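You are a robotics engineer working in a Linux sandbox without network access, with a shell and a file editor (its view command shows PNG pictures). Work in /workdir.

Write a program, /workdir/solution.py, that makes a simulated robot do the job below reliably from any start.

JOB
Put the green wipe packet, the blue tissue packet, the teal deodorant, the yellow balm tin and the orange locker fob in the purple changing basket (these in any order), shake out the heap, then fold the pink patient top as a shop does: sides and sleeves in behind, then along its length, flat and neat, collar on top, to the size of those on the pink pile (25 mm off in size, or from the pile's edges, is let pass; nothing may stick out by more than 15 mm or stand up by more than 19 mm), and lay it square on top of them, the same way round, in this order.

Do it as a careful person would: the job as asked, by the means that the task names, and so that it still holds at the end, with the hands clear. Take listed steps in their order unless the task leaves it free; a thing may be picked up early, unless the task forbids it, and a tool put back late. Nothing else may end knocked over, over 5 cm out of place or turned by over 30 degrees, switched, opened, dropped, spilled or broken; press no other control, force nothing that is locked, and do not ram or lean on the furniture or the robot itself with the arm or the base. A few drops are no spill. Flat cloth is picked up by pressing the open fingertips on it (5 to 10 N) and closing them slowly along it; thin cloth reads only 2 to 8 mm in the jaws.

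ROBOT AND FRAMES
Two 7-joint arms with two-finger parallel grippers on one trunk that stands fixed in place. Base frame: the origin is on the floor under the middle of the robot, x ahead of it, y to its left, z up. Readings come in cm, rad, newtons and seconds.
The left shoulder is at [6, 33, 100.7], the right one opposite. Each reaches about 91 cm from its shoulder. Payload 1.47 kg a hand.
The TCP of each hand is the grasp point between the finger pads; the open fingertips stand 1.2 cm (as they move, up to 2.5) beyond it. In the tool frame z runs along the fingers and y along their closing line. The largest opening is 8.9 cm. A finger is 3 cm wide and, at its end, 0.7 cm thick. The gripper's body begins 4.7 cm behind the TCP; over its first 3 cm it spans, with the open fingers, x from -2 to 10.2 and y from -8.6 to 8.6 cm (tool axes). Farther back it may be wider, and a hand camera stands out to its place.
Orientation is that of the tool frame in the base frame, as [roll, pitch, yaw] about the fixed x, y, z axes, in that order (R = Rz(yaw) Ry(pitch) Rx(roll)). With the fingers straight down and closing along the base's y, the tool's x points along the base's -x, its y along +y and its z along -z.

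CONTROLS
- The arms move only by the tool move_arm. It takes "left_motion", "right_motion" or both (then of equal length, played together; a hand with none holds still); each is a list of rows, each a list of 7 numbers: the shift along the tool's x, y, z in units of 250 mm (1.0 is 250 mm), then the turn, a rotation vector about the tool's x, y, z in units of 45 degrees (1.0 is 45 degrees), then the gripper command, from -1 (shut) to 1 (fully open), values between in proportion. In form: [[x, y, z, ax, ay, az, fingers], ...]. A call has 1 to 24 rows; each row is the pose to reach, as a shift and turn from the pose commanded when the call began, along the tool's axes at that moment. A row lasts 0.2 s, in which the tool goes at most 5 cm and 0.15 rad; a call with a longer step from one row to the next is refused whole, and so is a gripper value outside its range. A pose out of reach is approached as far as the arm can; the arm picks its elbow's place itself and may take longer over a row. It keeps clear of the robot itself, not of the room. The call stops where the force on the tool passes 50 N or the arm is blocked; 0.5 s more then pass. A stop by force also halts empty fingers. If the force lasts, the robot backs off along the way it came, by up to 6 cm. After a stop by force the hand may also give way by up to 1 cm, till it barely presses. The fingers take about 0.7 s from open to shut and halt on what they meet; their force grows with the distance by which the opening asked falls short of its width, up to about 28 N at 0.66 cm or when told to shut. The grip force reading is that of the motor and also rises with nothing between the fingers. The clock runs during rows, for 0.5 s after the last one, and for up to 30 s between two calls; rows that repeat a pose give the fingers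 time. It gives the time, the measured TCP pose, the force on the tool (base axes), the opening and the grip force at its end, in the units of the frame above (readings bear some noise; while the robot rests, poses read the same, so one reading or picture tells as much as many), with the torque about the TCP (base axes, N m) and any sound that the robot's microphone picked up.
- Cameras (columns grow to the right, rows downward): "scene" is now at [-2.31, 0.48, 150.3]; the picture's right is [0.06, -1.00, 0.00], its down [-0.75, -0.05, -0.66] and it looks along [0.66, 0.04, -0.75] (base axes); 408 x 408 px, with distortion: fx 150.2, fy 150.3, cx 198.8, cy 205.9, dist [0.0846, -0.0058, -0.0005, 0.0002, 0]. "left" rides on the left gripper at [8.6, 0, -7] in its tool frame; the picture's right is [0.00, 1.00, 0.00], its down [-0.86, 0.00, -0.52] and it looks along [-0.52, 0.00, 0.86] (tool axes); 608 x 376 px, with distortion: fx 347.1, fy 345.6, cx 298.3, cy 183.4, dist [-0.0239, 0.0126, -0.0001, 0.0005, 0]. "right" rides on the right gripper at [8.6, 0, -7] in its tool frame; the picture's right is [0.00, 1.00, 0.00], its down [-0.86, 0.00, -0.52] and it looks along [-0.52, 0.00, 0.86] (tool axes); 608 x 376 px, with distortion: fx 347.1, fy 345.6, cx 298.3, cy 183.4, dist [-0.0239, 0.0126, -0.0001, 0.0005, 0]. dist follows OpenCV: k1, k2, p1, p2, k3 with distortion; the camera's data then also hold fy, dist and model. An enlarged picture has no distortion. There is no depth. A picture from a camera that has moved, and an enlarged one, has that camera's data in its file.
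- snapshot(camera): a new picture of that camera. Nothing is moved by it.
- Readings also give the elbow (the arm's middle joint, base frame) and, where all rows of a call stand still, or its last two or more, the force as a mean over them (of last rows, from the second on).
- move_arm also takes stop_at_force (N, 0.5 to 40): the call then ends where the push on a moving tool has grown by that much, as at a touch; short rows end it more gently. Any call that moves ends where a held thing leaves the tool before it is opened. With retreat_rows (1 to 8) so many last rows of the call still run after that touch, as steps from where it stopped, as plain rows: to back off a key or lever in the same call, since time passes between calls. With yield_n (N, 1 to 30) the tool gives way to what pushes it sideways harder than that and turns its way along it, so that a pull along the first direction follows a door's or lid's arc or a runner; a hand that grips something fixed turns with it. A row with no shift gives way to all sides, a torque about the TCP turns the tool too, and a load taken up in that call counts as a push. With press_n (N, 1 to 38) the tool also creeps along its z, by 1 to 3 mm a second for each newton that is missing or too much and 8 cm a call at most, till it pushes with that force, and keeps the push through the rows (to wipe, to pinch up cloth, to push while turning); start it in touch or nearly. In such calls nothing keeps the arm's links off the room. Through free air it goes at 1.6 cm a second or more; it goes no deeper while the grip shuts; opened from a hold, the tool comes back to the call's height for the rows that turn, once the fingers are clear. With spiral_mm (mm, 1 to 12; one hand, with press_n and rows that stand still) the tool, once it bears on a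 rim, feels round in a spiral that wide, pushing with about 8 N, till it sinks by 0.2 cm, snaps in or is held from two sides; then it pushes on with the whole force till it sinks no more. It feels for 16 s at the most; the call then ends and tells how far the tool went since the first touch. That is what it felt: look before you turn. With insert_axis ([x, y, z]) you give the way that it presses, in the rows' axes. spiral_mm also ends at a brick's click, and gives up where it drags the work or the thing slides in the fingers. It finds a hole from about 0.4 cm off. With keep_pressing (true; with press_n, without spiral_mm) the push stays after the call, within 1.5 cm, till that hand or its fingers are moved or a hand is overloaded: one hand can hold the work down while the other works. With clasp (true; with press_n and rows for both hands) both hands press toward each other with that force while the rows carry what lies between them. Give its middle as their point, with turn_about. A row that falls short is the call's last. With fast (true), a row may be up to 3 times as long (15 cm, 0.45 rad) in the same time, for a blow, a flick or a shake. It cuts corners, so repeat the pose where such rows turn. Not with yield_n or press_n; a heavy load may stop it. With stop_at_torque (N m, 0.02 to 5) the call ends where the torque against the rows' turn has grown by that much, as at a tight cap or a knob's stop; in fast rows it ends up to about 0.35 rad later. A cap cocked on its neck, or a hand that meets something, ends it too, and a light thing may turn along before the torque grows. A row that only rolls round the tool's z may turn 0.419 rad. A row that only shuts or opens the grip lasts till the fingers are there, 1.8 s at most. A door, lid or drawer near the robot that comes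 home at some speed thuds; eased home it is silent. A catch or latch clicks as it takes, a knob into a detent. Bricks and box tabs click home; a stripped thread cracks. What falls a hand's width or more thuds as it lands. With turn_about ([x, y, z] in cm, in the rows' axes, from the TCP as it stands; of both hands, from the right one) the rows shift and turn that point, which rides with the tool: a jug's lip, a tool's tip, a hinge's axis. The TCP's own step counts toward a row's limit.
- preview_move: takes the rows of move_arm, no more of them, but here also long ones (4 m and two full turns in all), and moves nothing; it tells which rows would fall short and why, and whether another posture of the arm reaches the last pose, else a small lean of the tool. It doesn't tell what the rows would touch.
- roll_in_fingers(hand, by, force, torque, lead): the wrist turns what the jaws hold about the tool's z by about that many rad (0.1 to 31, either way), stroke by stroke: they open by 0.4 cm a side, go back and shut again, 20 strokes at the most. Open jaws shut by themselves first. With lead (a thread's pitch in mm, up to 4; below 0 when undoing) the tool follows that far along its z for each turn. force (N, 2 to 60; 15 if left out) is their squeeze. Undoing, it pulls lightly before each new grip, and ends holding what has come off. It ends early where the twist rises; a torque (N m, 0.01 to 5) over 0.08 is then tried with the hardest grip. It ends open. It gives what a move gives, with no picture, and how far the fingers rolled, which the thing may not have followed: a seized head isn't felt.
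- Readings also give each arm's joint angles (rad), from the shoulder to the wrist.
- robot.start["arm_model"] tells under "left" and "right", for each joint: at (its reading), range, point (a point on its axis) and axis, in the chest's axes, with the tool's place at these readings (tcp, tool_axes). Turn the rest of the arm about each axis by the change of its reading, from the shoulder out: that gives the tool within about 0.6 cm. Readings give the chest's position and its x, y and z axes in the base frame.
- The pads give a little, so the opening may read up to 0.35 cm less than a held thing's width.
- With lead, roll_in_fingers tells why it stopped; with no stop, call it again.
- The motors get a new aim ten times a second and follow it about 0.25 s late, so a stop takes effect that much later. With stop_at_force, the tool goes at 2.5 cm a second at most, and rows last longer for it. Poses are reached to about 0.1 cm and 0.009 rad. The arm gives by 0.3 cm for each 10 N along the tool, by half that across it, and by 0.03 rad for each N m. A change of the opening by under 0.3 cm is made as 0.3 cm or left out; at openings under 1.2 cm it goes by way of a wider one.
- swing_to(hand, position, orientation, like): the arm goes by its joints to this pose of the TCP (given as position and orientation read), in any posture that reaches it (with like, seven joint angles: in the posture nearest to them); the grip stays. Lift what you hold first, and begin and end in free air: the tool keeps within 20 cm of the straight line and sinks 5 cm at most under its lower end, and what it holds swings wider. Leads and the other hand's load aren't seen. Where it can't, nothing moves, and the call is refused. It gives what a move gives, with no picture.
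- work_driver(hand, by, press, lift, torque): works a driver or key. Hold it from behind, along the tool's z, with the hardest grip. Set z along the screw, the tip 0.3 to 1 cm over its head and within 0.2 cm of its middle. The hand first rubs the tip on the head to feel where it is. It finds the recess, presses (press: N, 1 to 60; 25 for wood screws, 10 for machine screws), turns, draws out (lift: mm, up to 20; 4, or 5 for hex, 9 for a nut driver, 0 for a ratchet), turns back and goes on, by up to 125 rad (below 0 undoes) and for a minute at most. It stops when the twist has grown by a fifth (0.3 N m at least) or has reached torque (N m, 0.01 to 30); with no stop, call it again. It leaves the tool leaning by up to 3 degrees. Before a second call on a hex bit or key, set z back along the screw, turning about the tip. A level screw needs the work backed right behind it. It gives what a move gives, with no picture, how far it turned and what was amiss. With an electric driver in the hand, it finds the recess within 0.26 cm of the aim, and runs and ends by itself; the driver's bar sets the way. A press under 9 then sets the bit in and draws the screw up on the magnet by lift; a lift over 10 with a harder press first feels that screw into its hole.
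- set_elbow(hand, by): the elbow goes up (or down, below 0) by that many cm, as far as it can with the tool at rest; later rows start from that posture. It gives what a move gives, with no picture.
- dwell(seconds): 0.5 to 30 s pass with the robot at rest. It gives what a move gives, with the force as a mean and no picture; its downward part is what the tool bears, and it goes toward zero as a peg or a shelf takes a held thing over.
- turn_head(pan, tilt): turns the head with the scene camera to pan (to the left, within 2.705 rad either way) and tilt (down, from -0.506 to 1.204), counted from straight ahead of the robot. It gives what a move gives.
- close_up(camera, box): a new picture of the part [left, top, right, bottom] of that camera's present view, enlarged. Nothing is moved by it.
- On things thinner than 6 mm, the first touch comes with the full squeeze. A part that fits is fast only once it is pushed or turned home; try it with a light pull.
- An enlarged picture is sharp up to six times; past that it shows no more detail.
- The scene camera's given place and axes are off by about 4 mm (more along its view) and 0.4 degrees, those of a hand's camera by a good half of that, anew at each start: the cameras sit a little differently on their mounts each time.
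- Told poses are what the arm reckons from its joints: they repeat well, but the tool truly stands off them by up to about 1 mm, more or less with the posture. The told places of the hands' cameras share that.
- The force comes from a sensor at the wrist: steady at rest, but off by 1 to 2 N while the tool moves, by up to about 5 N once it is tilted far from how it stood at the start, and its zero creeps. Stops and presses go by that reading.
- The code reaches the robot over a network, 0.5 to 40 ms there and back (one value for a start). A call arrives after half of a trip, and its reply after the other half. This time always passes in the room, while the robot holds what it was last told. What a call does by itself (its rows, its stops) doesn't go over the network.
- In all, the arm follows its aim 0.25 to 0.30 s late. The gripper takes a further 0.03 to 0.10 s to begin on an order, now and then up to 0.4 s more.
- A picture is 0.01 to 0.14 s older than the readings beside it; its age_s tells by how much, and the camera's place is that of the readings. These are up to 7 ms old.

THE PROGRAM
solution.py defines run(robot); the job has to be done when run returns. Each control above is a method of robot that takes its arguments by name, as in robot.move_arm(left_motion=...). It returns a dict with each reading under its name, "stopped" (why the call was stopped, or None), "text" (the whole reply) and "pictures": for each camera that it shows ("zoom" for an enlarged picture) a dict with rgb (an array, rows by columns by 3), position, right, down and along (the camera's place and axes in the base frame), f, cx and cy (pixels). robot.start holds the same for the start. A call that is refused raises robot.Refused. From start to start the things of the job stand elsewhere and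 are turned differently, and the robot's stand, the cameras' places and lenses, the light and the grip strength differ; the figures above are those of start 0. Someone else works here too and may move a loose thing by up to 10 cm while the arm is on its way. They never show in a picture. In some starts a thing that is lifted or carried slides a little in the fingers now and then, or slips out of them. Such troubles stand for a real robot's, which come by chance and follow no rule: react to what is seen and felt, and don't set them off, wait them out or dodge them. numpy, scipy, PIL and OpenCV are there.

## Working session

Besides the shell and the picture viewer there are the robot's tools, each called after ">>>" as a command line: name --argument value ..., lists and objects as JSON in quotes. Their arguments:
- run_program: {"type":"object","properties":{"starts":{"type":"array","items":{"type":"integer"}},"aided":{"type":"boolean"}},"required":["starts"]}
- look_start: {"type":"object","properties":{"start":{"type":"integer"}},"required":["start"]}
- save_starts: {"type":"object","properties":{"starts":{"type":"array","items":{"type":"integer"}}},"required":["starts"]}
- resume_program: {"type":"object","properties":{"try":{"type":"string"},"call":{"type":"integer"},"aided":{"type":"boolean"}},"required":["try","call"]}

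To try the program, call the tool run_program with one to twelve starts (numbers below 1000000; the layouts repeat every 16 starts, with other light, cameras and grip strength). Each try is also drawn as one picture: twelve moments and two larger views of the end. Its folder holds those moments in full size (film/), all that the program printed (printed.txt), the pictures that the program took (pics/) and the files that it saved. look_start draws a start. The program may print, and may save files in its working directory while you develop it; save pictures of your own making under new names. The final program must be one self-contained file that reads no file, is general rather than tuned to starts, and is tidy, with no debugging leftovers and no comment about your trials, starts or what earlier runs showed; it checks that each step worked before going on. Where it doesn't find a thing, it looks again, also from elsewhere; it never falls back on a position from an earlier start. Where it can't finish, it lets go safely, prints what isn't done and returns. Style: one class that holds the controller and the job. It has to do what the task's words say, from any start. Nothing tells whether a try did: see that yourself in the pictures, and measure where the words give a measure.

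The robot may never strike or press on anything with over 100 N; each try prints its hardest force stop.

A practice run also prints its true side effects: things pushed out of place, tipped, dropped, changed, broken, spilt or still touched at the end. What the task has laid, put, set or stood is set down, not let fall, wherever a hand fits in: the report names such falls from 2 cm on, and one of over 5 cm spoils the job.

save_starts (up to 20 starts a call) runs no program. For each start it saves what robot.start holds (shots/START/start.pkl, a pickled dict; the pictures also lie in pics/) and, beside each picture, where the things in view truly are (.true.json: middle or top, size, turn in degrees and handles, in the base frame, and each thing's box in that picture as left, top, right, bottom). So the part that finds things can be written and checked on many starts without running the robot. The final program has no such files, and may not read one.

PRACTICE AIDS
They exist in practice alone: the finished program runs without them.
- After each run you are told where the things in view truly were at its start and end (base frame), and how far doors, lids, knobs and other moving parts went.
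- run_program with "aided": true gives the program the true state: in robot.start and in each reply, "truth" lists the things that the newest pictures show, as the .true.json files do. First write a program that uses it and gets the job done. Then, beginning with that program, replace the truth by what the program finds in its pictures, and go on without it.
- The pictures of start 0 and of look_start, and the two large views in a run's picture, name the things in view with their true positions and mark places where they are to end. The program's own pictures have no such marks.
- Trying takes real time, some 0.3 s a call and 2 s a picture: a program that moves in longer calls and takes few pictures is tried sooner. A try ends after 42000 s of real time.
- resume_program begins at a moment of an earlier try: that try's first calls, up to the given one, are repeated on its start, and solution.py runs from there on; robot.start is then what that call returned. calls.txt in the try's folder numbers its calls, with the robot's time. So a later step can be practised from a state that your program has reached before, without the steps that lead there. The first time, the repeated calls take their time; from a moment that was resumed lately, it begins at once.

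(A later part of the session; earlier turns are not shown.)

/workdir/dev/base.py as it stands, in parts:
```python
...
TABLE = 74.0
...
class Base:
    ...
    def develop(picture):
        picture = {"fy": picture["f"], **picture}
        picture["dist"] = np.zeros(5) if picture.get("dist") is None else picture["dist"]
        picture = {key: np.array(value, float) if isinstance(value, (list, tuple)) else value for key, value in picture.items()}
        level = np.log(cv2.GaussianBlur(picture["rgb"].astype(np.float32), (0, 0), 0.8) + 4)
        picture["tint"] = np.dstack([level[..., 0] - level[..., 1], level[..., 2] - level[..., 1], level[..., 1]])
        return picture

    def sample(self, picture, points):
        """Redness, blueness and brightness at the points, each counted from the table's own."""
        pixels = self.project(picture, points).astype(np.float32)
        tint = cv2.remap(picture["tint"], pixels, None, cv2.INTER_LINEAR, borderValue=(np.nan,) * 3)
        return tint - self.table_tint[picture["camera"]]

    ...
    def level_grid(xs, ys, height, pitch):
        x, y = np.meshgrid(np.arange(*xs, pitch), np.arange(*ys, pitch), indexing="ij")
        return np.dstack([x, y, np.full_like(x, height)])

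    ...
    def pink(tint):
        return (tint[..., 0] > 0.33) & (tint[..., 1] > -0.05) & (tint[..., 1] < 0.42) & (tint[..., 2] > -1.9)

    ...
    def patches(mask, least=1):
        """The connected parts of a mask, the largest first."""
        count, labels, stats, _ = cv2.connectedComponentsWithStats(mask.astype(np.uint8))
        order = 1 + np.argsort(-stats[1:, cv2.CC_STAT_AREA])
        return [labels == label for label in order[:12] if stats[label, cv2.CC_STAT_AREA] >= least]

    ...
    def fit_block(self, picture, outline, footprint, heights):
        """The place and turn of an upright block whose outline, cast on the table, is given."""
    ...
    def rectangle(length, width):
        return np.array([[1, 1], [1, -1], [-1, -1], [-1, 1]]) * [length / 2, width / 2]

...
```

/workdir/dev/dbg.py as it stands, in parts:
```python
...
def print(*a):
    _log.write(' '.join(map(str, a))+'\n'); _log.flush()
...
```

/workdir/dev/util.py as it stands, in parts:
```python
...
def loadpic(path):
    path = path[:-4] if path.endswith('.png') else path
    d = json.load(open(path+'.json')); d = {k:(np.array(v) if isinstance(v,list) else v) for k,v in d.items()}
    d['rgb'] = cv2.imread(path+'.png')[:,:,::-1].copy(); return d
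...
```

View /workdir/pics/m.png

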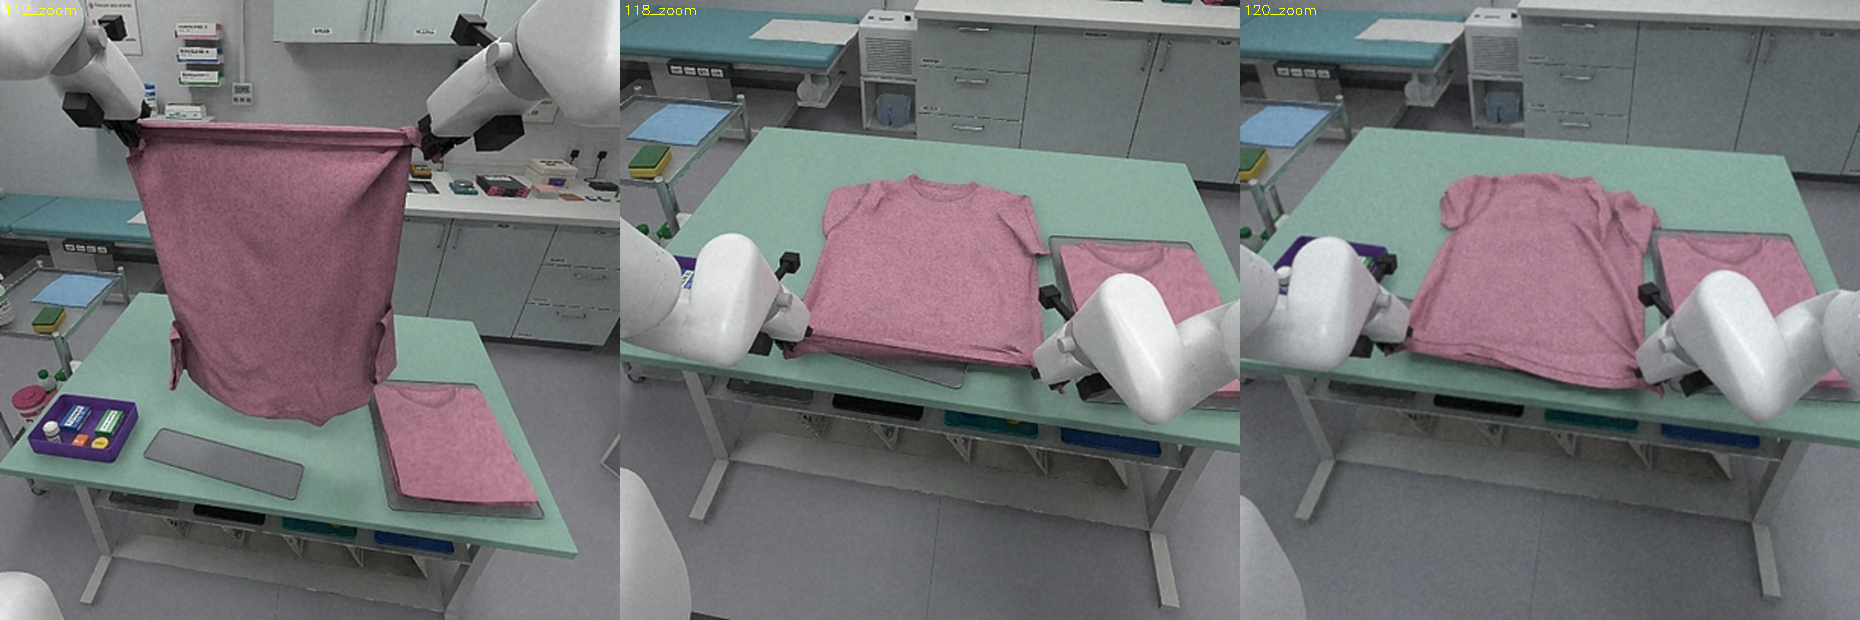

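View /workdir/pics/z.png

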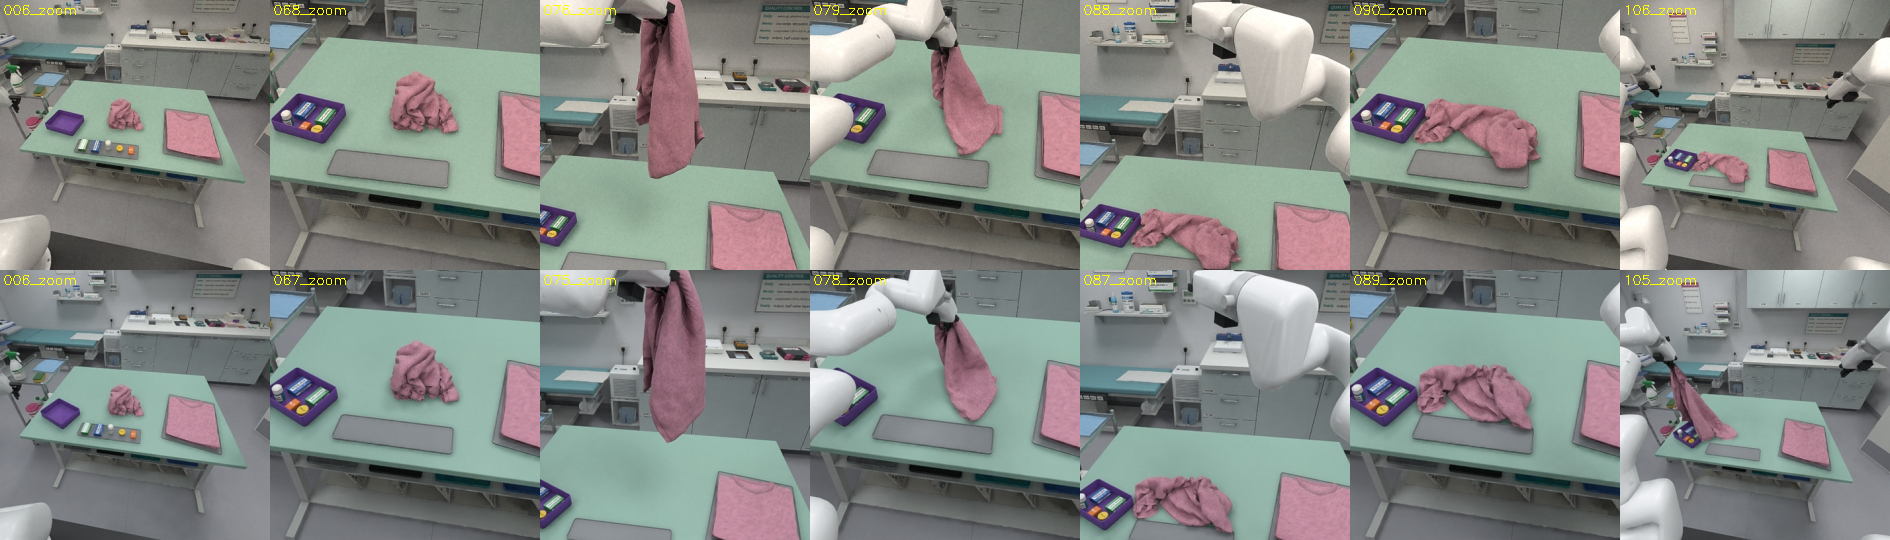

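```bash
cd /workdir && for s in 101 108 102; do sed -n '/^#63 /,/^#66 /p' runs/012_start$s/log.txt | sed -E "s/TRUTH \{.*'own_corners': (.*\]\]).*\}/\1/; s/ j \[[^]]*\]//g" | cut -c1-260; done; echo; for s in $(seq 100 111); do echo $s $(grep -E "late" runs/012_start$s/log.txt | sed -n '45,$p' | grep -oE " o 0\.[0-9]+" | uniq | tr -d ' o' | head -30| tr '\n' ' '); done; sed -n '/^#2[3-9] /,/^#31/p' runs/012_start106/log.txt | sed -E "s/TRUTH \{.*\}//; s/ j \[[^]]*\]//g" | cut -c1-250 | head -9
cat > /tmp/t.py <<'E'
import sys; sys.path.insert(0,'dev')
from base import *; import util
np.set_printoptions(precision=1,suppress=True,linewidth=200)
b=Base.__new__(Base)
p=util.loadpic('runs/012_start101/pics/006_zoom.png'); print({k:v for k,v in p.items() if k!='rgb'})
p=dict(b.develop(p),camera='scene'); b.table_tint={'scene':np.array([-0.17,-0.07,5.05])}
grid=b.level_grid((45, 112), (-58, 80), TABLE, 0.25); t=b.sample(p,grid)
for m in b.patches(b.pink(t),3000):
    o=grid[m][:,:2]; print(o.min(0),o.max(0),b.fit_block(p,o,b.rectangle(37.2,28.6),(74.6,78.3)))
E
python3 /tmp/t.py
```

```text
#63 772s move_arm [[85.1, 13.1, 77.6], [61.3, 11.1, 74.1], [73.4, 1.5, 74.1], [85.3, 19.6, 94.2]] t 114.2 late 1.0 | r [63.3  8.3 77.5] F [ 0.2 -0.1  0.2] o 6.0 
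#64 1027s move_arm [[85.1, 13.1, 77.7], [62.5, 9.3, 74.1], [73.3, 1.5, 74.1], [85.2, 19.6, 94.2]] t 123.1 late 5.8 | r [63.4  8.4 76.9] F [ 0.2 -1.3  7.8] o 0.75 
#65 1149s move_arm [[76.3, 34.2, 94.9], [68.8, 7.7, 118.4], [77.3, 26.5, 74.6], [73.6, 38.3, 113.5]] t 126.7 late 1.1 | l [ 72.1  38.  118. ] F [-0.1 -0.2 -0.8] o 0.84 | r [ 68.1   5.8 121.2] F [ 0.1  0.2 -0.1] o 0.72 
#66 1178s move_arm [[64.8, -0.3, 74.2], [59.4, 4.2, 76.5], [75.8, 9.1, 74.1], [64.8, 38.1, 74.1]] t 128.0 late 0.6 | l [ 72.1  38.  118. ] F [0.2 0.1 0.1] o 8.87 stopped in row 1 (right hand): the held thing left the tool; the commanded pose is now the measure
#63 862s move_arm [[83.5, 13.7, 78.3], [64.7, 8.6, 74.2], [74.1, 3.0, 74.3], [86.2, 19.6, 93.9]] t 111.5 late 0.2 | r [64.5  7.1 77.7] F [-0.2  0.1  0.8] o 5.98 
#64 1190s move_arm [[83.4, 13.7, 78.3], [65.6, 8.2, 74.1], [74.0, 3.1, 74.1], [86.2, 19.6, 93.9]] t 120.4 late 5.8 | r [64.7  7.2 76.7] F [-0.8 -1.4  7.5] o 0.63 
#65 1301s move_arm [[76.9, 33.0, 97.5], [70.2, 7.5, 119.1], [77.6, 30.4, 75.2], [74.5, 38.2, 115.7]] t 123.8 late 0.9 | l [ 72.1  38.  117.9] F [-2.  -0.2  0.1] o 1.36 | r [ 68.1   5.9 121.4] F [-0.2  0.1 -0.3] o 0.56 
#66 1330s move_arm [[67.2, 13.6, 74.2], [62.4, 2.5, 74.2], [74.0, 19.1, 74.1], [63.6, 35.9, 74.1]] t 124.9 late 0.4 | l [ 72.1  38.  118. ] F [-1.8 -0.1  1.2] o 8.89 stopped in row 1 (right hand): the held thing left the tool; the commanded pose is now the mea
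#63 746s move_arm [[86.6, 16.8, 75.1], [64.2, 2.0, 74.2], [69.4, -1.1, 74.1], [88.9, 18.5, 77.2]] t 110.4 late 0.3 | r [64.8  4.1 77.4] F [0.1 0.3 0.2] o 6.01 
#64 1006s move_arm [[86.6, 16.8, 75.1], [64.0, 3.2, 74.5], [69.4, -1.1, 74.1], [88.9, 18.5, 77.2]] t 120.2 late 6.7 | r [64.9  4.3 76.8] F [-0.6  1.8  6.6] o 0.81 
#65 1100s move_arm [[76.0, 34.0, 94.8], [68.3, 5.8, 119.0], [73.9, 5.4, 89.7], [77.5, 36.6, 97.4]] t 123.0 late 0.3 | l [ 72.   37.9 118. ] F [ 0.4  0.3 -1.1] o 0.96 | r [ 68.1   6.  121.5] F [0.1 0.9 0.1] o 0.47 
#66 1138s move_arm [[67.7, 7.5, 80.8], [68.3, 5.8, 118.9], [74.4, 0.1, 74.3], [69.5, 28.5, 74.1]] t 124.3 late 0.6 | l [ 72.   38.  118.1] F [ 0.3  0.  -0.1] o 8.89 

100 0.59 0.32 0.77 0.32 0.66 0.59 0.45 0.63 0.45 0.63 0.45 0.63 0.45 0.66 0.45 0.66 0.45 0.66 0.45 0.63 0.38 0.56 0.45 0.38 0.45 0.38 0.45 0.38 0.35
101 0.96 0.87 0.84 0.75 0.84 0.72 0.0 0.84 0.81 0.0 0.81 0.0 0.81 0.0 0.81 0.0 0.81 0.0 0.81 0.0 0.81 0.0 0.81 0.0 0.81 0.0 0.81 0.0 0.81 0.0
102 0.99 0.81 0.96 0.47 0.39 0.36 0.47 0.36 0.47 0.36 0.47 0.36 0.47 0.36 0.47 0.81 0.44 0.47 0.52 0.47 0.52 0.47 0.52 0.47 0.52 0.44 0.47
103 0.84 0.29 0.4 0.29 0.36 0.4 0.36 0.4 0.36 0.4 0.36 0.76 0.43 0.4 0.43 0.4 0.43 0.4 0.43 0.4 0.43 0.4 0.43 0.4 0.43 0.4
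104 0.96 0.87 0.84 0.87 0.84 0.63 0.84 0.63 0.87 0.63 0.84 0.63 0.84 0.63 0.84 0.69 0.84 0.69 0.84 0.63 0.84 0.48 0.84 0.48 0.84 0.48 0.84 0.48 0.84 0.48
105 0.92 0.88 0.76 0.88 0.72 0.68 0.64 0.4 0.72 0.4 0.72 0.4 0.72 0.4 0.72 0.4 0.72 0.4 0.72 0.4 0.68 0.88 0.72 0.8 0.76 0.84 0.76 0.84 0.76 0.84
106 0.88 0.85 0.64 0.85 0.56 0.52 0.85 0.44 0.48 0.44 0.81 0.44 0.4 0.44 0.4 0.44 0.4 0.44 0.4 0.48 0.4 0.44 0.4 0.68 0.4 0.68 0.4 0.68 0.4 0.68
107 0.95 0.88 0.71 0.95 0.71 0.68 0.59 0.68 0.56 0.41 0.36 0.56 0.36 0.56 0.36 0.56 0.36 0.59 0.41 0.59 0.36 0.59 0.36 0.56 0.59 0.68 0.59 0.68 0.59 0.68
108 0.63 0.56 0.0 0.53 0.0 0.53 0.0 0.53 0.0 0.53 0.0 0.53 0.0 0.53 0.0 0.53 0.0 0.53 0.0 0.53 0.0 0.53 0.0 0.53 0.0 0.56 0.28 0.0 0.28 0.0
109 0.65 0.6 0.55 0.79 0.4 0.55 0.4 0.55 0.4 0.55 0.4 0.55 0.4 0.55 0.4 0.55 0.4 0.55 0.4 0.48 0.79 0.84 0.55 0.89 0.53 0.89 0.53 0.89 0.53 0.79
110 0.24 0.2 0.15 0.36 0.15 0.36 0.32 0.36 0.32 0.36 0.32 0.36 0.28 0.36 0.6 0.52 0.43 0.41 0.43 0.41 0.43 0.36 0.43 0.36
111 0.41 0.67 0.41 0.67 0.63 0.41 0.33 0.63 0.33 0.63 0.33 0.63 0.33 0.63 0.33 0.63 0.37 0.63 0.41 0.67 0.37 0.67 0.22 0.63 0.81 0.44 0.63 0.44 0.63 0.44
#23 40s move_arm  t 37.3 late 0.8 | l [70.4 56.9 87.9] F [ 0.  -0.2 -0.1] o 5.12 
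#24 41s move_arm  t 39.0 late 0.2 | l [58.5 36.6 88.9] F [ 0.4  0.2 -0.2] o 8.88 
#25 41s snapshot 
#26 42s move_arm  t 39.9 late -0.0 | l [58.6 36.6 81. ] F [ 0.  -0.4  0.4] o 6.08 
#27 44s move_arm  t 42.9 late 2.3 | l [58.5 36.6 77. ] F [ 0.  -0.1 -0.1] o 6.08 
#28 46s move_arm  t 44.2 late 0.6 | l [58.5 36.6 77. ] F [-0.2 -0.2  0.1] o 4.45 
#29 50s move_arm  t 47.0 late -0.1 | l [70.7 63.5 86.9] F [ 0.  -0.3 -0.8] o 4.45 left hand out of reach, approached as far as the arm can: row 10 (row 10: the arm is stretched; short by 2.4 cm and 0.017 rad)
#30 54s move_arm  t 49.9 late 1.8 | l [71.2 64.5 81.3] F [-0.4 -0.2 -0.4] o 4.45 left hand out of reach, approached as far as the arm can: row 2 (row 2: the arm is stretched; short by 1.2 cm and 0.0 rad)
#31 56s move_arm  t 50.9 late 0.3 | l [71.2 64.5 81.3] F [-0.3  0.   0.1] o 5.4 
{'position': array([ -1.4,   1.3, 152.4]), 'right': array([ 0.1, -1. ,  0. ]), 'down': array([-0.6, -0.1, -0.8]), 'along': array([ 0.8,  0.1, -0.6]), 'f': 246.4, 'cx': 187.2, 'cy': 139.9, 'age_s': 0.046}
[ 56.5 -44.2] [ 94.5 -13.5] (array([ 74.4, -28.3]), np.float64(6.974095745349018e-09), np.float64(3.0598334841042205))
[70.5  0.5] [103.   25.8] (array([84.8, 15. ]), np.float64(2.429724399455324e-08), np.float64(7.988974610238128))
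```

```bash
cd /workdir; ls; ls dev runs; cat dev/base.py
```

```text
__pycache__
dev
pics
runs
shots
solution.py
start0
dev:
base.py
chain.py
cloth1.py
col.py
dbg.py
e1.py
e2.py
e3.py
e4.py
e5.py
e6.py
kin.py
last.sh
lay.py
lib0.py
mk.sh
mont.py
optfling.py
optfling2.py
util.py
x1.py

runs:
002_start1
003_start0
004_start0
005_start0
006_start0
007_start0
009_start0
009_start16
009_start32
009_start48
010_start0
011_start0
011_start16
011_start32
011_start48
012_start100
012_start101
012_start102
012_start103
012_start104
012_start105
012_start106
012_start107
012_start108
012_start109
012_start110
012_start111
import cv2
import numpy as np
from scipy.optimize import least_squares
from scipy.spatial.transform import Rotation

TABLE = 74.0
UP = np.array([0.0, 0.0, 1.0])
SHOULDER = {"left": np.array([6.0, 33.0, 100.7]), "right": np.array([6.0, -33.0, 100.7])}
OTHER = {"left": "right", "right": "left"}
PARK = {"left": (42, 58, 108), "right": (42, -52, 108)}
ELBOW_UP = [0, -0.3, 0, 2.2, 0, 0.8, 0]
WIDE = 8.9


class Base:
    def __init__(self, robot):
        self.robot = robot
        self.reply = robot.start if "left_position" in robot.start else robot.dwell(seconds=0.5)
        self.aim = {hand: self.pose(hand) for hand in SHOULDER}
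        self.jaws = {hand: WIDE if self.opening(hand) > 1.5 else 0.0 for hand in SHOULDER}
        self.pile = None

    # ---- moving

    def pose(self, hand):
        turn = Rotation.from_euler("xyz", self.reply[hand + "_orientation"]).as_matrix()
        return np.array(self.reply[hand + "_position"], float), turn

    def opening(self, hand):
        return self.reply[hand + "_opening"]

    def force(self, hand):
        return np.array(self.reply[hand + "_contact_force"], float)

    @staticmethod
    def tool(heading, lean, spin=0.0):
        """Fingers down, leaning toward the heading, then rolled about themselves (degrees)."""
        return Rotation.from_euler("ZYZ", [heading, 180 - lean, 180 + spin], degrees=True).as_matrix()

    @staticmethod
    def bearing(hand, point):
        x, y = np.asarray(point[:2]) - SHOULDER[hand][:2]
        return np.degrees(np.arctan2(y, x))

    def outward(self, hand, point, least=0.0, spin=0.0, limit=62.0, heading=None):
        """The tool leaning away from its shoulder just enough to reach the point."""
        heading = self.bearing(hand, point) if heading is None else heading
        leans = np.arange(least, 111)
        spans = [np.linalg.norm(point - self.tool(heading, lean) @ [7.6, 0, 24.7] - SHOULDER[hand]) for lean in leans]
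        return self.tool(heading, leans[np.argmin(np.maximum(spans, limit))], spin)

    def play(self, paths, **options):
        """Plays rows of (position, orientation, opening) for one hand or both."""
        count = max(map(len, paths.values()))
        paths = {hand: rows + rows[-1:] * (count - len(rows)) for hand, rows in paths.items()}
        for first in range(0, count, 24):
            motions = {}
            for hand, rows in paths.items():
                origin, axes = self.aim[hand]
                motions[hand + "_motion"] = [
                    [*axes.T @ (point - origin) / 25, *Rotation.from_matrix(axes.T @ turn).as_rotvec() / (np.pi / 4),
                     float(np.clip(2 * jaws / WIDE - 1, -1, 1))] for point, turn, jaws in rows[first:first + 24]]
            self.reply = self.robot.move_arm(**motions, **options)
            for hand, rows in paths.items():
                point, turn, self.jaws[hand] = rows[first:first + 24][-1]
                got = self.pose(hand)
                there = np.linalg.norm(got[0] - point) < 0.35 and Rotation.from_matrix(turn.T @ got[1]).magnitude() < 0.02
                self.aim[hand] = (point, turn) if there and not self.reply["stopped"] else got
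            if self.reply["stopped"]:
                return False
        return True

    def go(self, *legs, step=4.8, rest=0, **options):
        """Moves through legs, each {hand: (position, orientation or None, opening if it changes)}."""
        hands = {hand for leg in legs for hand in leg}
        paths = {hand: [(*self.aim[hand], self.jaws[hand])] for hand in hands}
        for leg in legs:
            moves = {}
            for hand in hands:
                start, axes, jaws = paths[hand][-1]
                point, turn, jaws = (*leg.get(hand, (start, None)), jaws)[:3]
                swing = np.zeros(3) if turn is None else Rotation.from_matrix(axes.T @ turn).as_rotvec()
                moves[hand] = start, np.array(point, float) - start, axes, swing, jaws
            need = max(max(np.linalg.norm(m[1]), np.linalg.norm(m[3]) * 33) for m in moves.values())
            count = max(1, int(np.ceil(need / step)))
            for hand, (start, shift, axes, swing, jaws) in moves.items():
                paths[hand] += [(start + shift * part, axes @ Rotation.from_rotvec(swing * part).as_matrix(), jaws)
                                for part in np.arange(1, count + 1) / count]
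        if step > 4.9:
            options["fast"] = True
        return self.play({hand: rows[1:] + rows[-1:] * rest for hand, rows in paths.items()}, **options)

    def at(self, hand, point, *jaws, **style):
        point = np.array(point, float)
        return {hand: (point, self.outward(hand, point, **style), *jaws)}

    def parked(self, hand):
        return self.at(hand, PARK[hand], WIDE, least=20)

    def grip(self, **openings):
        return self.play({hand: [(*self.aim[hand], jaws)] for hand, jaws in openings.items()})

    def get_ready(self):
        for hand in SHOULDER:
            point, turn, _ = self.parked(hand)[hand]
            angles = Rotation.from_matrix(turn).as_euler("xyz")
            self.reply = self.robot.swing_to(hand=hand, position=point.tolist(), orientation=angles.tolist(), like=ELBOW_UP)
            self.aim[hand] = self.pose(hand)
        self.reply = self.robot.turn_head(pan=0.15, tilt=0.6)
        self.first_look()

    # ---- seeing

    @staticmethod
    def project(picture, points):
        offset = np.asarray(points, float) - picture["position"]
        depth = np.maximum(offset @ picture["along"], 1e-3)
        x, y = offset @ picture["right"] / depth, offset @ picture["down"] / depth
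        k1, k2, p1, p2, k3 = picture["dist"]
        r2 = np.minimum(x * x + y * y, 5)
        scale = 1 + k1 * r2 + k2 * r2 ** 2 + k3 * r2 ** 3
        x, y = x * scale + 2 * p1 * x * y + p2 * (r2 + 2 * x * x), y * scale + p1 * (r2 + 2 * y * y) + 2 * p2 * x * y
        return np.stack([picture["f"] * x + picture["cx"], picture["fy"] * y + picture["cy"]], -1)

    @staticmethod
    def shadow(picture, points, height):
        """Where the lines of sight through the points meet the given height."""
        offset = np.asarray(points, float) - picture["position"]
        return (picture["position"] + offset * (height - picture["position"][2]) / np.minimum(offset[..., 2:], -1e-3))[..., :2]

    @staticmethod
    def develop(picture):
        picture = {"fy": picture["f"], **picture}
        picture["dist"] = np.zeros(5) if picture.get("dist") is None else picture["dist"]
        picture = {key: np.array(value, float) if isinstance(value, (list, tuple)) else value for key, value in picture.items()}
        level = np.log(cv2.GaussianBlur(picture["rgb"].astype(np.float32), (0, 0), 0.8) + 4)
        picture["tint"] = np.dstack([level[..., 0] - level[..., 1], level[..., 2] - level[..., 1], level[..., 1]])
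        return picture

    def sample(self, picture, points):
        """Redness, blueness and brightness at the points, each counted from the table's own."""
        pixels = self.project(picture, points).astype(np.float32)
        tint = cv2.remap(picture["tint"], pixels, None, cv2.INTER_LINEAR, borderValue=(np.nan,) * 3)
        return tint - self.table_tint[picture["camera"]]

    @staticmethod
    def level_grid(xs, ys, height, pitch):
        x, y = np.meshgrid(np.arange(*xs, pitch), np.arange(*ys, pitch), indexing="ij")
        return np.dstack([x, y, np.full_like(x, height)])

    def snapshot(self, camera):
        picture = dict(self.develop(self.robot.snapshot(camera=camera)["pictures"][camera]), camera=camera)
        if camera not in self.table_tint:
            self.table_tint[camera] = 0
            tint = self.sample(picture, self.level_grid((50, 125), (-40, 65), TABLE, 1.0)).reshape(-1, 3)
            self.table_tint[camera] = np.median(tint[(tint[:, 0] < -0.08) & (abs(tint[:, 1]) < 0.2) & (tint[:, 2] > 4.5)], 0)
        return picture

    def first_look(self):
        self.table_tint = {}
        self.scene = self.snapshot("scene")

    def zoom(self, points):
        """An enlarged picture from the head that takes in the points."""
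        pixels = self.project(self.scene, np.reshape(points, (-1, 3)))
        size = self.scene["rgb"].shape[0]
        half = min(np.ptp(pixels, axis=0).max() / 2 + 2, size / 2)
        middle = np.clip((pixels.min(0) + pixels.max(0)) / 2, half, size - half)
        box = [int(value) for value in (*middle - half, *middle + half)]
        return dict(self.develop(self.robot.close_up(camera="scene", box=box)["pictures"]["zoom"]), camera="scene")

    @staticmethod
    def pink(tint):
        return (tint[..., 0] > 0.33) & (tint[..., 1] > -0.05) & (tint[..., 1] < 0.42) & (tint[..., 2] > -1.9)

    @staticmethod
    def patches(mask, least=1):
        """The connected parts of a mask, the largest first."""
        count, labels, stats, _ = cv2.connectedComponentsWithStats(mask.astype(np.uint8))
        order = 1 + np.argsort(-stats[1:, cv2.CC_STAT_AREA])
        return [labels == label for label in order[:12] if stats[label, cv2.CC_STAT_AREA] >= least]

    @staticmethod
    def turned(angle):
        return np.array([[np.cos(angle), -np.sin(angle)], [np.sin(angle), np.cos(angle)]])

    def fit_block(self, picture, outline, footprint, heights):
        """The place and turn of an upright block whose outline, cast on the table, is given."""
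        angles = np.arange(24) * np.pi / 12
        ways = np.array([np.cos(angles), np.sin(angles)])
        seen = (outline @ ways).max(0)

        def misfit(pose):
            rim = footprint @ self.turned(pose[2]).T + pose[:2]
            solid = np.vstack([np.c_[rim, np.full(len(rim), height)] for height in heights])
            return (self.shadow(picture, solid, TABLE) @ ways).max(0) - seen

        fits = [least_squares(misfit, [*outline.mean(0), angle], loss="soft_l1", f_scale=0.2) for angle in (-0.6, 0.05, 0.6, 1.5)]
        best = min(fits, key=lambda fit: fit.cost)
        return best.x[:2], (best.x[2] + np.pi / 2) % np.pi - np.pi / 2, np.abs(best.fun).mean()

    @staticmethod
    def rectangle(length, width):
        return np.array([[1, 1], [1, -1], [-1, -1], [-1, 1]]) * [length / 2, width / 2]

    def survey(self):
        grid = self.level_grid((45, 112), (-58, 80), TABLE, 0.25)
        picture = self.zoom(grid[::20, ::20])
        tint = self.sample(picture, grid)
        fits = [self.fit_block(picture, grid[patch][:, :2], self.rectangle(37.2, 28.6), (74.6, 78.3)) for patch in self.patches(self.pink(tint), 3000)]
        self.pile = min(fits, key=lambda fit: fit[2])
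        purple = (tint[..., 0] > 0.25) & (tint[..., 1] > 0.48)
        self.basket = self.fit_block(picture, grid[self.patches(purple)[0]][:, :2], self.rectangle(15, 20), (74, 79))

    def on_pile(self, spots, margin=0.0):
        local = (spots - self.pile[0]) @ self.turned(self.pile[1])
        return (abs(local[..., 0]) < 18.6 + margin) & (abs(local[..., 1]) < 14.3 + margin)

    def cloth(self, picture, grid):
        """Where the picture shows pink at the grid's points, leaving out the pile."""
        mask = self.pink(self.sample(picture, grid))
        for height in (TABLE, 78.3):
            mask &= ~self.on_pile(self.shadow(picture, grid, height), 1.8)
        return cv2.morphologyEx(mask.astype(np.uint8), cv2.MORPH_OPEN, np.ones((2, 2), np.uint8)) > 0
```

```bash
cd /workdir; cat dev/dbg.py dev/cloth1.py dev/x1.py dev/mk.sh dev/util.py dev/mont.py
```

```text
import time
_log = open('log.txt', 'w')
def print(*a):
    _log.write(' '.join(map(str, a))+'\n'); _log.flush()
np.set_printoptions(precision=1, suppress=True, linewidth=250)
class Spy:
    def __init__(s, robot):
        s._r = robot; s.start = robot.start; s.Refused = robot.Refused; s.n = 0; s.truth = {}; s.t0 = time.time(); s.t = 0
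    def __getattr__(s, name):
        f = getattr(s._r, name)
        def call(**kw):
            r = f(**kw); s.n += 1; msg = ''
            for t in r.get('truth') or []:
                if t['name'] != 'folded pink top' or t['centre'][2] > 76.5: s.truth[t['name']] = t
                if t['name'] == 'pink patient top': msg += ' TRUTH '+str({k: v for k, v in t.items() if k in ('own_corners', 'neck', 'top_z', 'lies_open', 'corners')})
            if 'time' in r:
                rows = max(len(kw.get(h+'_motion', [])) for h in ('left', 'right'))
                msg += f" t {r['time']} late {r['time']-s.t-rows*0.2-0.5:.1f}"; s.t = r['time']
                for h in ('left', 'right'):
                    if h+'_motion' in kw or kw.get('hand') == h:
                        msg += f" | {h[0]} {np.array(r[h+'_position'])} F {np.array(r[h+'_contact_force'])} o {r[h+'_opening']} j {np.array(r[h+'_joint angles'])}"
                msg += ' '+' '.join(l for l in r['text'].split('\n') if not l.startswith(('time', 'left_', 'right_', 'chest', 'head', 'left joints', 'right joints')))[:260]
            print(f'#{s.n} {time.time()-s.t0:.0f}s {name}{msg}')
            return r
        return call

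class Cloth(Base):
    def holds(self, hand):
        return self.opening(hand) > 0.12

    def pinch(self, spots, turns, width=6.0):
        """Presses the open fingertips on the cloth at the spots and closes them along it."""
        above, down = {}, {}
        for hand, spot in spots.items():
            turn = turns[hand]
            point = spot - 2.3 * turn[:, 2] + UP * (1.5 * abs(turn[2, 0]) + 0.9)
            above[hand], down[hand] = (point + 9 * UP, turn, width), (point, turn)
        self.go(above, down)
        closing = [width] * 3 + list(np.arange(width - 0.75, 0, -0.75)) + [0.0] * 3
        self.play({hand: [(*self.aim[hand], jaws) for jaws in closing] for hand in spots},
                  press_n=7, insert_axis=(-turn[2]).tolist())

    def pinch_tip(self, hand, way, near=None):
        """Pinches the part of the cloth that lies farthest along the way."""
        grid = self.level_grid((50, 96), (-22, 56), TABLE + 0.5, 0.25)
        mask = self.cloth(self.zoom(grid[::20, ::20]), grid)
        spots = grid[self.patches(mask, 200)[0]]
        reach = spots[:, :2] @ way
        tip = spots[reach > reach.max() - 0.6].mean(0)
        spot = spots[np.linalg.norm(spots - tip, axis=1) < 4.0].mean(0)
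        spot[2] = TABLE
        print('tip', tip, 'spot', spot)
        self.pinch({hand: spot}, {hand: self.outward(hand, spot + 3 * UP, least=10, limit=61)})

    def hanging(self):
        """The outline of the hanging cloth in the upright plane through the hands."""
        points = np.array([self.aim[hand][0] for hand in SHOULDER if self.jaws[hand] == 0])
        z, y = np.meshgrid(np.arange(TABLE - 4, points[:, 2].max() + 3, 0.5),
                           np.arange(points[:, 1].min() - 22, points[:, 1].max() + 22, 0.5), indexing="ij")
        grid = np.dstack([np.full_like(y, points[:, 0].mean()), y, z])
        mask = self.cloth(self.zoom(grid[::10, ::10]), grid)
        spots = grid[self.patches(mask, 200)[0]]
        low = spots[spots[:, 2] < spots[:, 2].min() + 0.6].mean(0)
        print('hanging low', low, 'area', len(spots) / 4, 'depth', points[:, 2].mean() - low[2])
        return low, len(spots) / 4

    def shake(self, hands, rest=8):
        lifts = [-7, 0, -7, 0, -7, 0] + [0] * rest
        self.play({hand: [(self.aim[hand][0] + lift * UP, self.aim[hand][1], 0.0) for lift in lifts] for hand in hands}, fast=True)

    def hang(self, hand):
        """Lifts the cloth by one hand, the other letting go, and gives its length."""
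        other, side = OTHER[hand], 1 if hand == "left" else -1
        y = 12 if hand == "right" else self.middle - 6
        if self.jaws[other] == 0:
            self.go({**self.at(hand, (68, y + 6 * side, 122), least=30), **self.at(other, (72, y - 26 * side, 118), least=30)})
            self.grip(**{other: WIDE})
        else:
            self.go(self.at(hand, (68, y, 110), least=30))
        self.go({**self.at(hand, (63, y, 149)), **self.parked(other)})
        self.shake([hand])
        return 149 - self.hanging()[0][2]

    def hand_over(self, hand, length):
        """Trails the lowest tip on the table and pinches it with the other hand."""
        y = self.aim[hand][0][1]
        way = np.array([0.8, 0.6]) if hand == "left" else np.array([0.7, -0.7])
        start = np.array([68 if hand == "right" else 67, y, TABLE + length + 1])
        self.go(self.at(hand, start, limit=63), self.at(hand, start + [*21 * way, -17], limit=63), step=3.5)
        self.pinch_tip(OTHER[hand], -way)

    def apart(self, span, x, z, least=30, y=None):
        y = self.middle - 4 if y is None else y
        return {**self.at("left", (x, y + span / 2, z), least=least), **self.at("right", (x, y - span / 2, z), least=least)}

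    def span(self):
        return np.linalg.norm(self.aim["left"][0] - self.aim["right"][0])

    def stretch(self, most):
        slack = self.force("right")[1] - self.force("left")[1]
        while self.span() < most:
            self.go({hand: (self.aim[hand][0] + [0, 1.2 * side, 0], None) for hand, side in (("left", 1), ("right", -1))})
            pull = (self.force("right")[1] - self.force("left")[1] - slack) / 2
            if pull > 1.3:
                break
        print('span', self.span(), 'pull', pull)
        return self.span()

    def diagonal(self, length):
        self.go(self.apart(40, 72, 122), self.apart(length - 9, 68, 128))
        span = self.stretch(length + 8)
        self.shake(SHOULDER, rest=6)
        low, area = self.hanging()
        z = 128 - (low[2] - TABLE - 1)
        last = self.apart(span - 1, 88, z - 17)
        self.go(self.apart(span - 1, 68, z), last, {**self.apart(span - 10, 87, z - 20), **self.at("left", (88, last["left"][0][1] - 15, 84))}, step=3.5)
        self.grip(left=WIDE)
        self.go({"left": (self.aim["left"][0] + [-6, 3, 12], None)}, self.at("left", (52, 50, 100), least=10))
        self.pinch_tip("left", np.array([-1.0, 0.0]))
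        self.go(self.apart(40, 72, 112), self.apart(44, 62, 142))
        span = self.stretch(72)
        self.shake(SHOULDER, rest=6)
        self.hanging()
        return span

    def fling(self, span, path, drop=0):
        y = self.middle - 4
        rows = {hand: [(*self.at(hand, (x, y + side * span / 2, z - (drop * np.clip((z - 88) / 30, 0, 1) if side < 0 else 0)), least=np.interp(z, (88, 120), (40, 70)))[hand], 0.0) for x, z in path]
                for hand, side in (("left", 1), ("right", -1))}
        self.go({hand: rows[hand][0] for hand in rows}, rest=3)
        self.play({hand: rows[hand][1:] for hand in rows}, fast=True)

    def table_view(self):
        return self.zoom([[40, -35, 74], [40, 55, 74], [125, 55, 74], [125, -35, 74]])

def run(robot):
    robot = Spy(robot); c = Cloth(robot)
    v = int(robot.start['pictures']['scene']['f']*10) % 3
    c.get_ready(); c.survey(); T = robot.truth
    print('variant', v, 'pile', c.pile, T.get('folded pink top'), 'basket', c.basket, T.get('purple changing basket'))
    c.middle = (c.pile[0][1]+14.3+c.basket[0][1]-11)/2
    b = np.array(T['purple changing basket']['centre'][:2]); ba = np.radians(T['purple changing basket']['yaw']+90)
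    for name, w, slot, up in (('teal deodorant', 3.0, (-4.0, 5.8), 5.0), ('green wipe packet', 4.2, (2.9, -4.4), 2.6), ('blue tissue packet', 4.5, (2.9, 4.4), 2.6), ('yellow balm tin', 3.6, (-4.0, -5.4), 2.7), ('orange locker fob', 3.0, (-4.0, -0.2), 2.75)):
        t = T[name]; p = np.r_[t['centre'][:2], 74.4+up]; R = c.tool((t['yaw']+45) % 90-45, 0)
        c.go({'left': (p*[1, 1, 0]+[0, 0, 89], R, WIDE)}); c.snapshot('left')
        t = T[name]; p = np.r_[t['centre'][:2], 74.4+up]
        c.go({'left': (p+4*UP, R, w+1.6)}); c.go({'left': (p, R)}, stop_at_force=8); c.grip(left=w-0.45)
        q = np.r_[b+c.turned(ba)@slot, p[2]]; Q = c.tool(np.degrees(ba), 0)
        c.go({'left': (p+10*UP, R)}, {'left': (q+10*UP, Q)}, {'left': (q+1.5*UP, Q)}); c.go({'left': (q-0.3*UP, Q)}, stop_at_force=3); c.grip(left=w+0.9)
        c.go({'left': (q+11*UP, Q)})
    c.grip(left=WIDE); c.snapshot('left'); c.go(c.parked('left'))
    c.pinch_tip('left', np.array([-0.8, 0.6]))
    hand = 'left'; tip = False
    for i in range(4):
        L = c.hang(hand); print('## length', hand, L)
        c.hand_over(hand, L); hand = OTHER[hand]
        if tip and L > 62: break
        tip = True
    span = c.diagonal(L)
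    paths = [[(62, 142), (74, 143), (62, 142), (53, 141), (52, 141), (53, 143), (65, 138), (76, 132), (75, 143), (80, 134), (83, 121), (81, 108), (72, 98), (63, 87)],
             [(62, 142), (52, 142), (46, 142), (50, 142), (63, 141), (76, 138), (82, 130), (85, 120), (86, 108), (80, 98), (71, 91), (62, 86)]]
    c.fling(span-1, paths[v % 2], 10 if v == 2 else 0)
    c.table_view()
    c.go(c.apart(span-2, 50, 82, least=20), step=3)
    c.table_view()
    c.snapshot('left'); c.snapshot('right')
#!/bin/sh
cd /workdir/dev; cat "$@" > /workdir/solution.py; python3 -m py_compile /workdir/solution.py
import numpy as np, cv2, json, pickle, glob, os
from scipy.spatial.transform import Rotation as Rot
def loadpic(path):
    path = path[:-4] if path.endswith('.png') else path
    d = json.load(open(path+'.json')); d = {k:(np.array(v) if isinstance(v,list) else v) for k,v in d.items()}
    d['rgb'] = cv2.imread(path+'.png')[:,:,::-1].copy(); return d
def project(c, P):
    P = np.asarray(P,float); d = P-c['position']
    z = d@c['along']; x = d@c['right']/z; y = d@c['down']/z
    if c.get('dist') is not None:
        k1,k2,p1,p2,k3 = c['dist']; r2=x*x+y*y; s=1+k1*r2+k2*r2*r2+k3*r2**3
        x,y = x*s+2*p1*x*y+p2*(r2+2*x*x), y*s+p1*(r2+2*y*y)+2*p2*x*y
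    return np.stack([c['f']*x+c['cx'], c.get('fy',c['f'])*y+c['cy']],-1)
def ray(c, uv):
    uv=np.asarray(uv,float); x=(uv[...,0]-c['cx'])/c['f']; y=(uv[...,1]-c['cy'])/c.get('fy',c['f'])
    if c.get('dist') is not None:
        k1,k2,p1,p2,k3 = c['dist']; x0,y0=x,y
        for _ in range(15):
            r2=x*x+y*y; s=1+k1*r2+k2*r2*r2+k3*r2**3
            x,y=(x0-2*p1*x*y-p2*(r2+2*x*x))/s,(y0-p1*(r2+2*y*y)-2*p2*x*y)/s
    return c['along']+x[...,None]*c['right']+y[...,None]*c['down']
def onplane(c, uv, z):
    d=ray(c,uv); return c['position']+d*((z-c['position'][2])/d[...,2])[...,None]
def ortho(c, z=74.0, x=(35,130), y=(-65,85), s=6, grid=True):
    xs=x[1]-np.arange(int((x[1]-x[0])*s))/s; ys=y[1]-np.arange(int((y[1]-y[0])*s))/s
    X,Y=np.meshgrid(xs,ys,indexing='ij'); uv=project(c,np.stack([X,Y,X*0+z],-1)).astype(np.float32)
    im=cv2.remap(np.ascontiguousarray(c['rgb'][:,:,::-1]),uv[...,0],uv[...,1],cv2.INTER_LINEAR)
    if grid:
        for gx in range(int(np.ceil(x[0]/10))*10,int(x[1]),10):
            for gy in range(int(np.ceil(y[0]/10))*10,int(y[1]),10):
                cv2.drawMarker(im,(int((y[1]-gy)*s),int((x[1]-gx)*s)),(0,255,255),cv2.MARKER_CROSS,5)
            cv2.putText(im,str(gx),(0,int((x[1]-gx)*s)+4),0,0.4,(0,255,255))
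        for gy in range(int(np.ceil(y[0]/10))*10,int(y[1]),10): cv2.putText(im,str(gy),(int((y[1]-gy)*s)-8,12),0,0.4,(0,255,255))
    return im
import sys, cv2, numpy as np, glob, os
# usage: mont.py out cols height files...
out, cols, H = sys.argv[1], int(sys.argv[2]), int(sys.argv[3])
ims=[]
for f in sys.argv[4:]:
    im=cv2.imread(f); im=cv2.resize(im,(int(im.shape[1]*H/im.shape[0]),H),interpolation=cv2.INTER_CUBIC if im.shape[0]<H else cv2.INTER_AREA)
    cv2.putText(im,os.path.basename(f)[:-4],(3,14),0,0.45,(0,255,255),1); ims.append(im)
rows=[np.hstack(ims[i:i+cols]) for i in range(0,len(ims),cols)]
W=max(r.shape[1] for r in rows)
cv2.imwrite(out,np.vstack([np.pad(r,((0,0),(0,W-r.shape[1]),(0,0))) for r in rows]))
```

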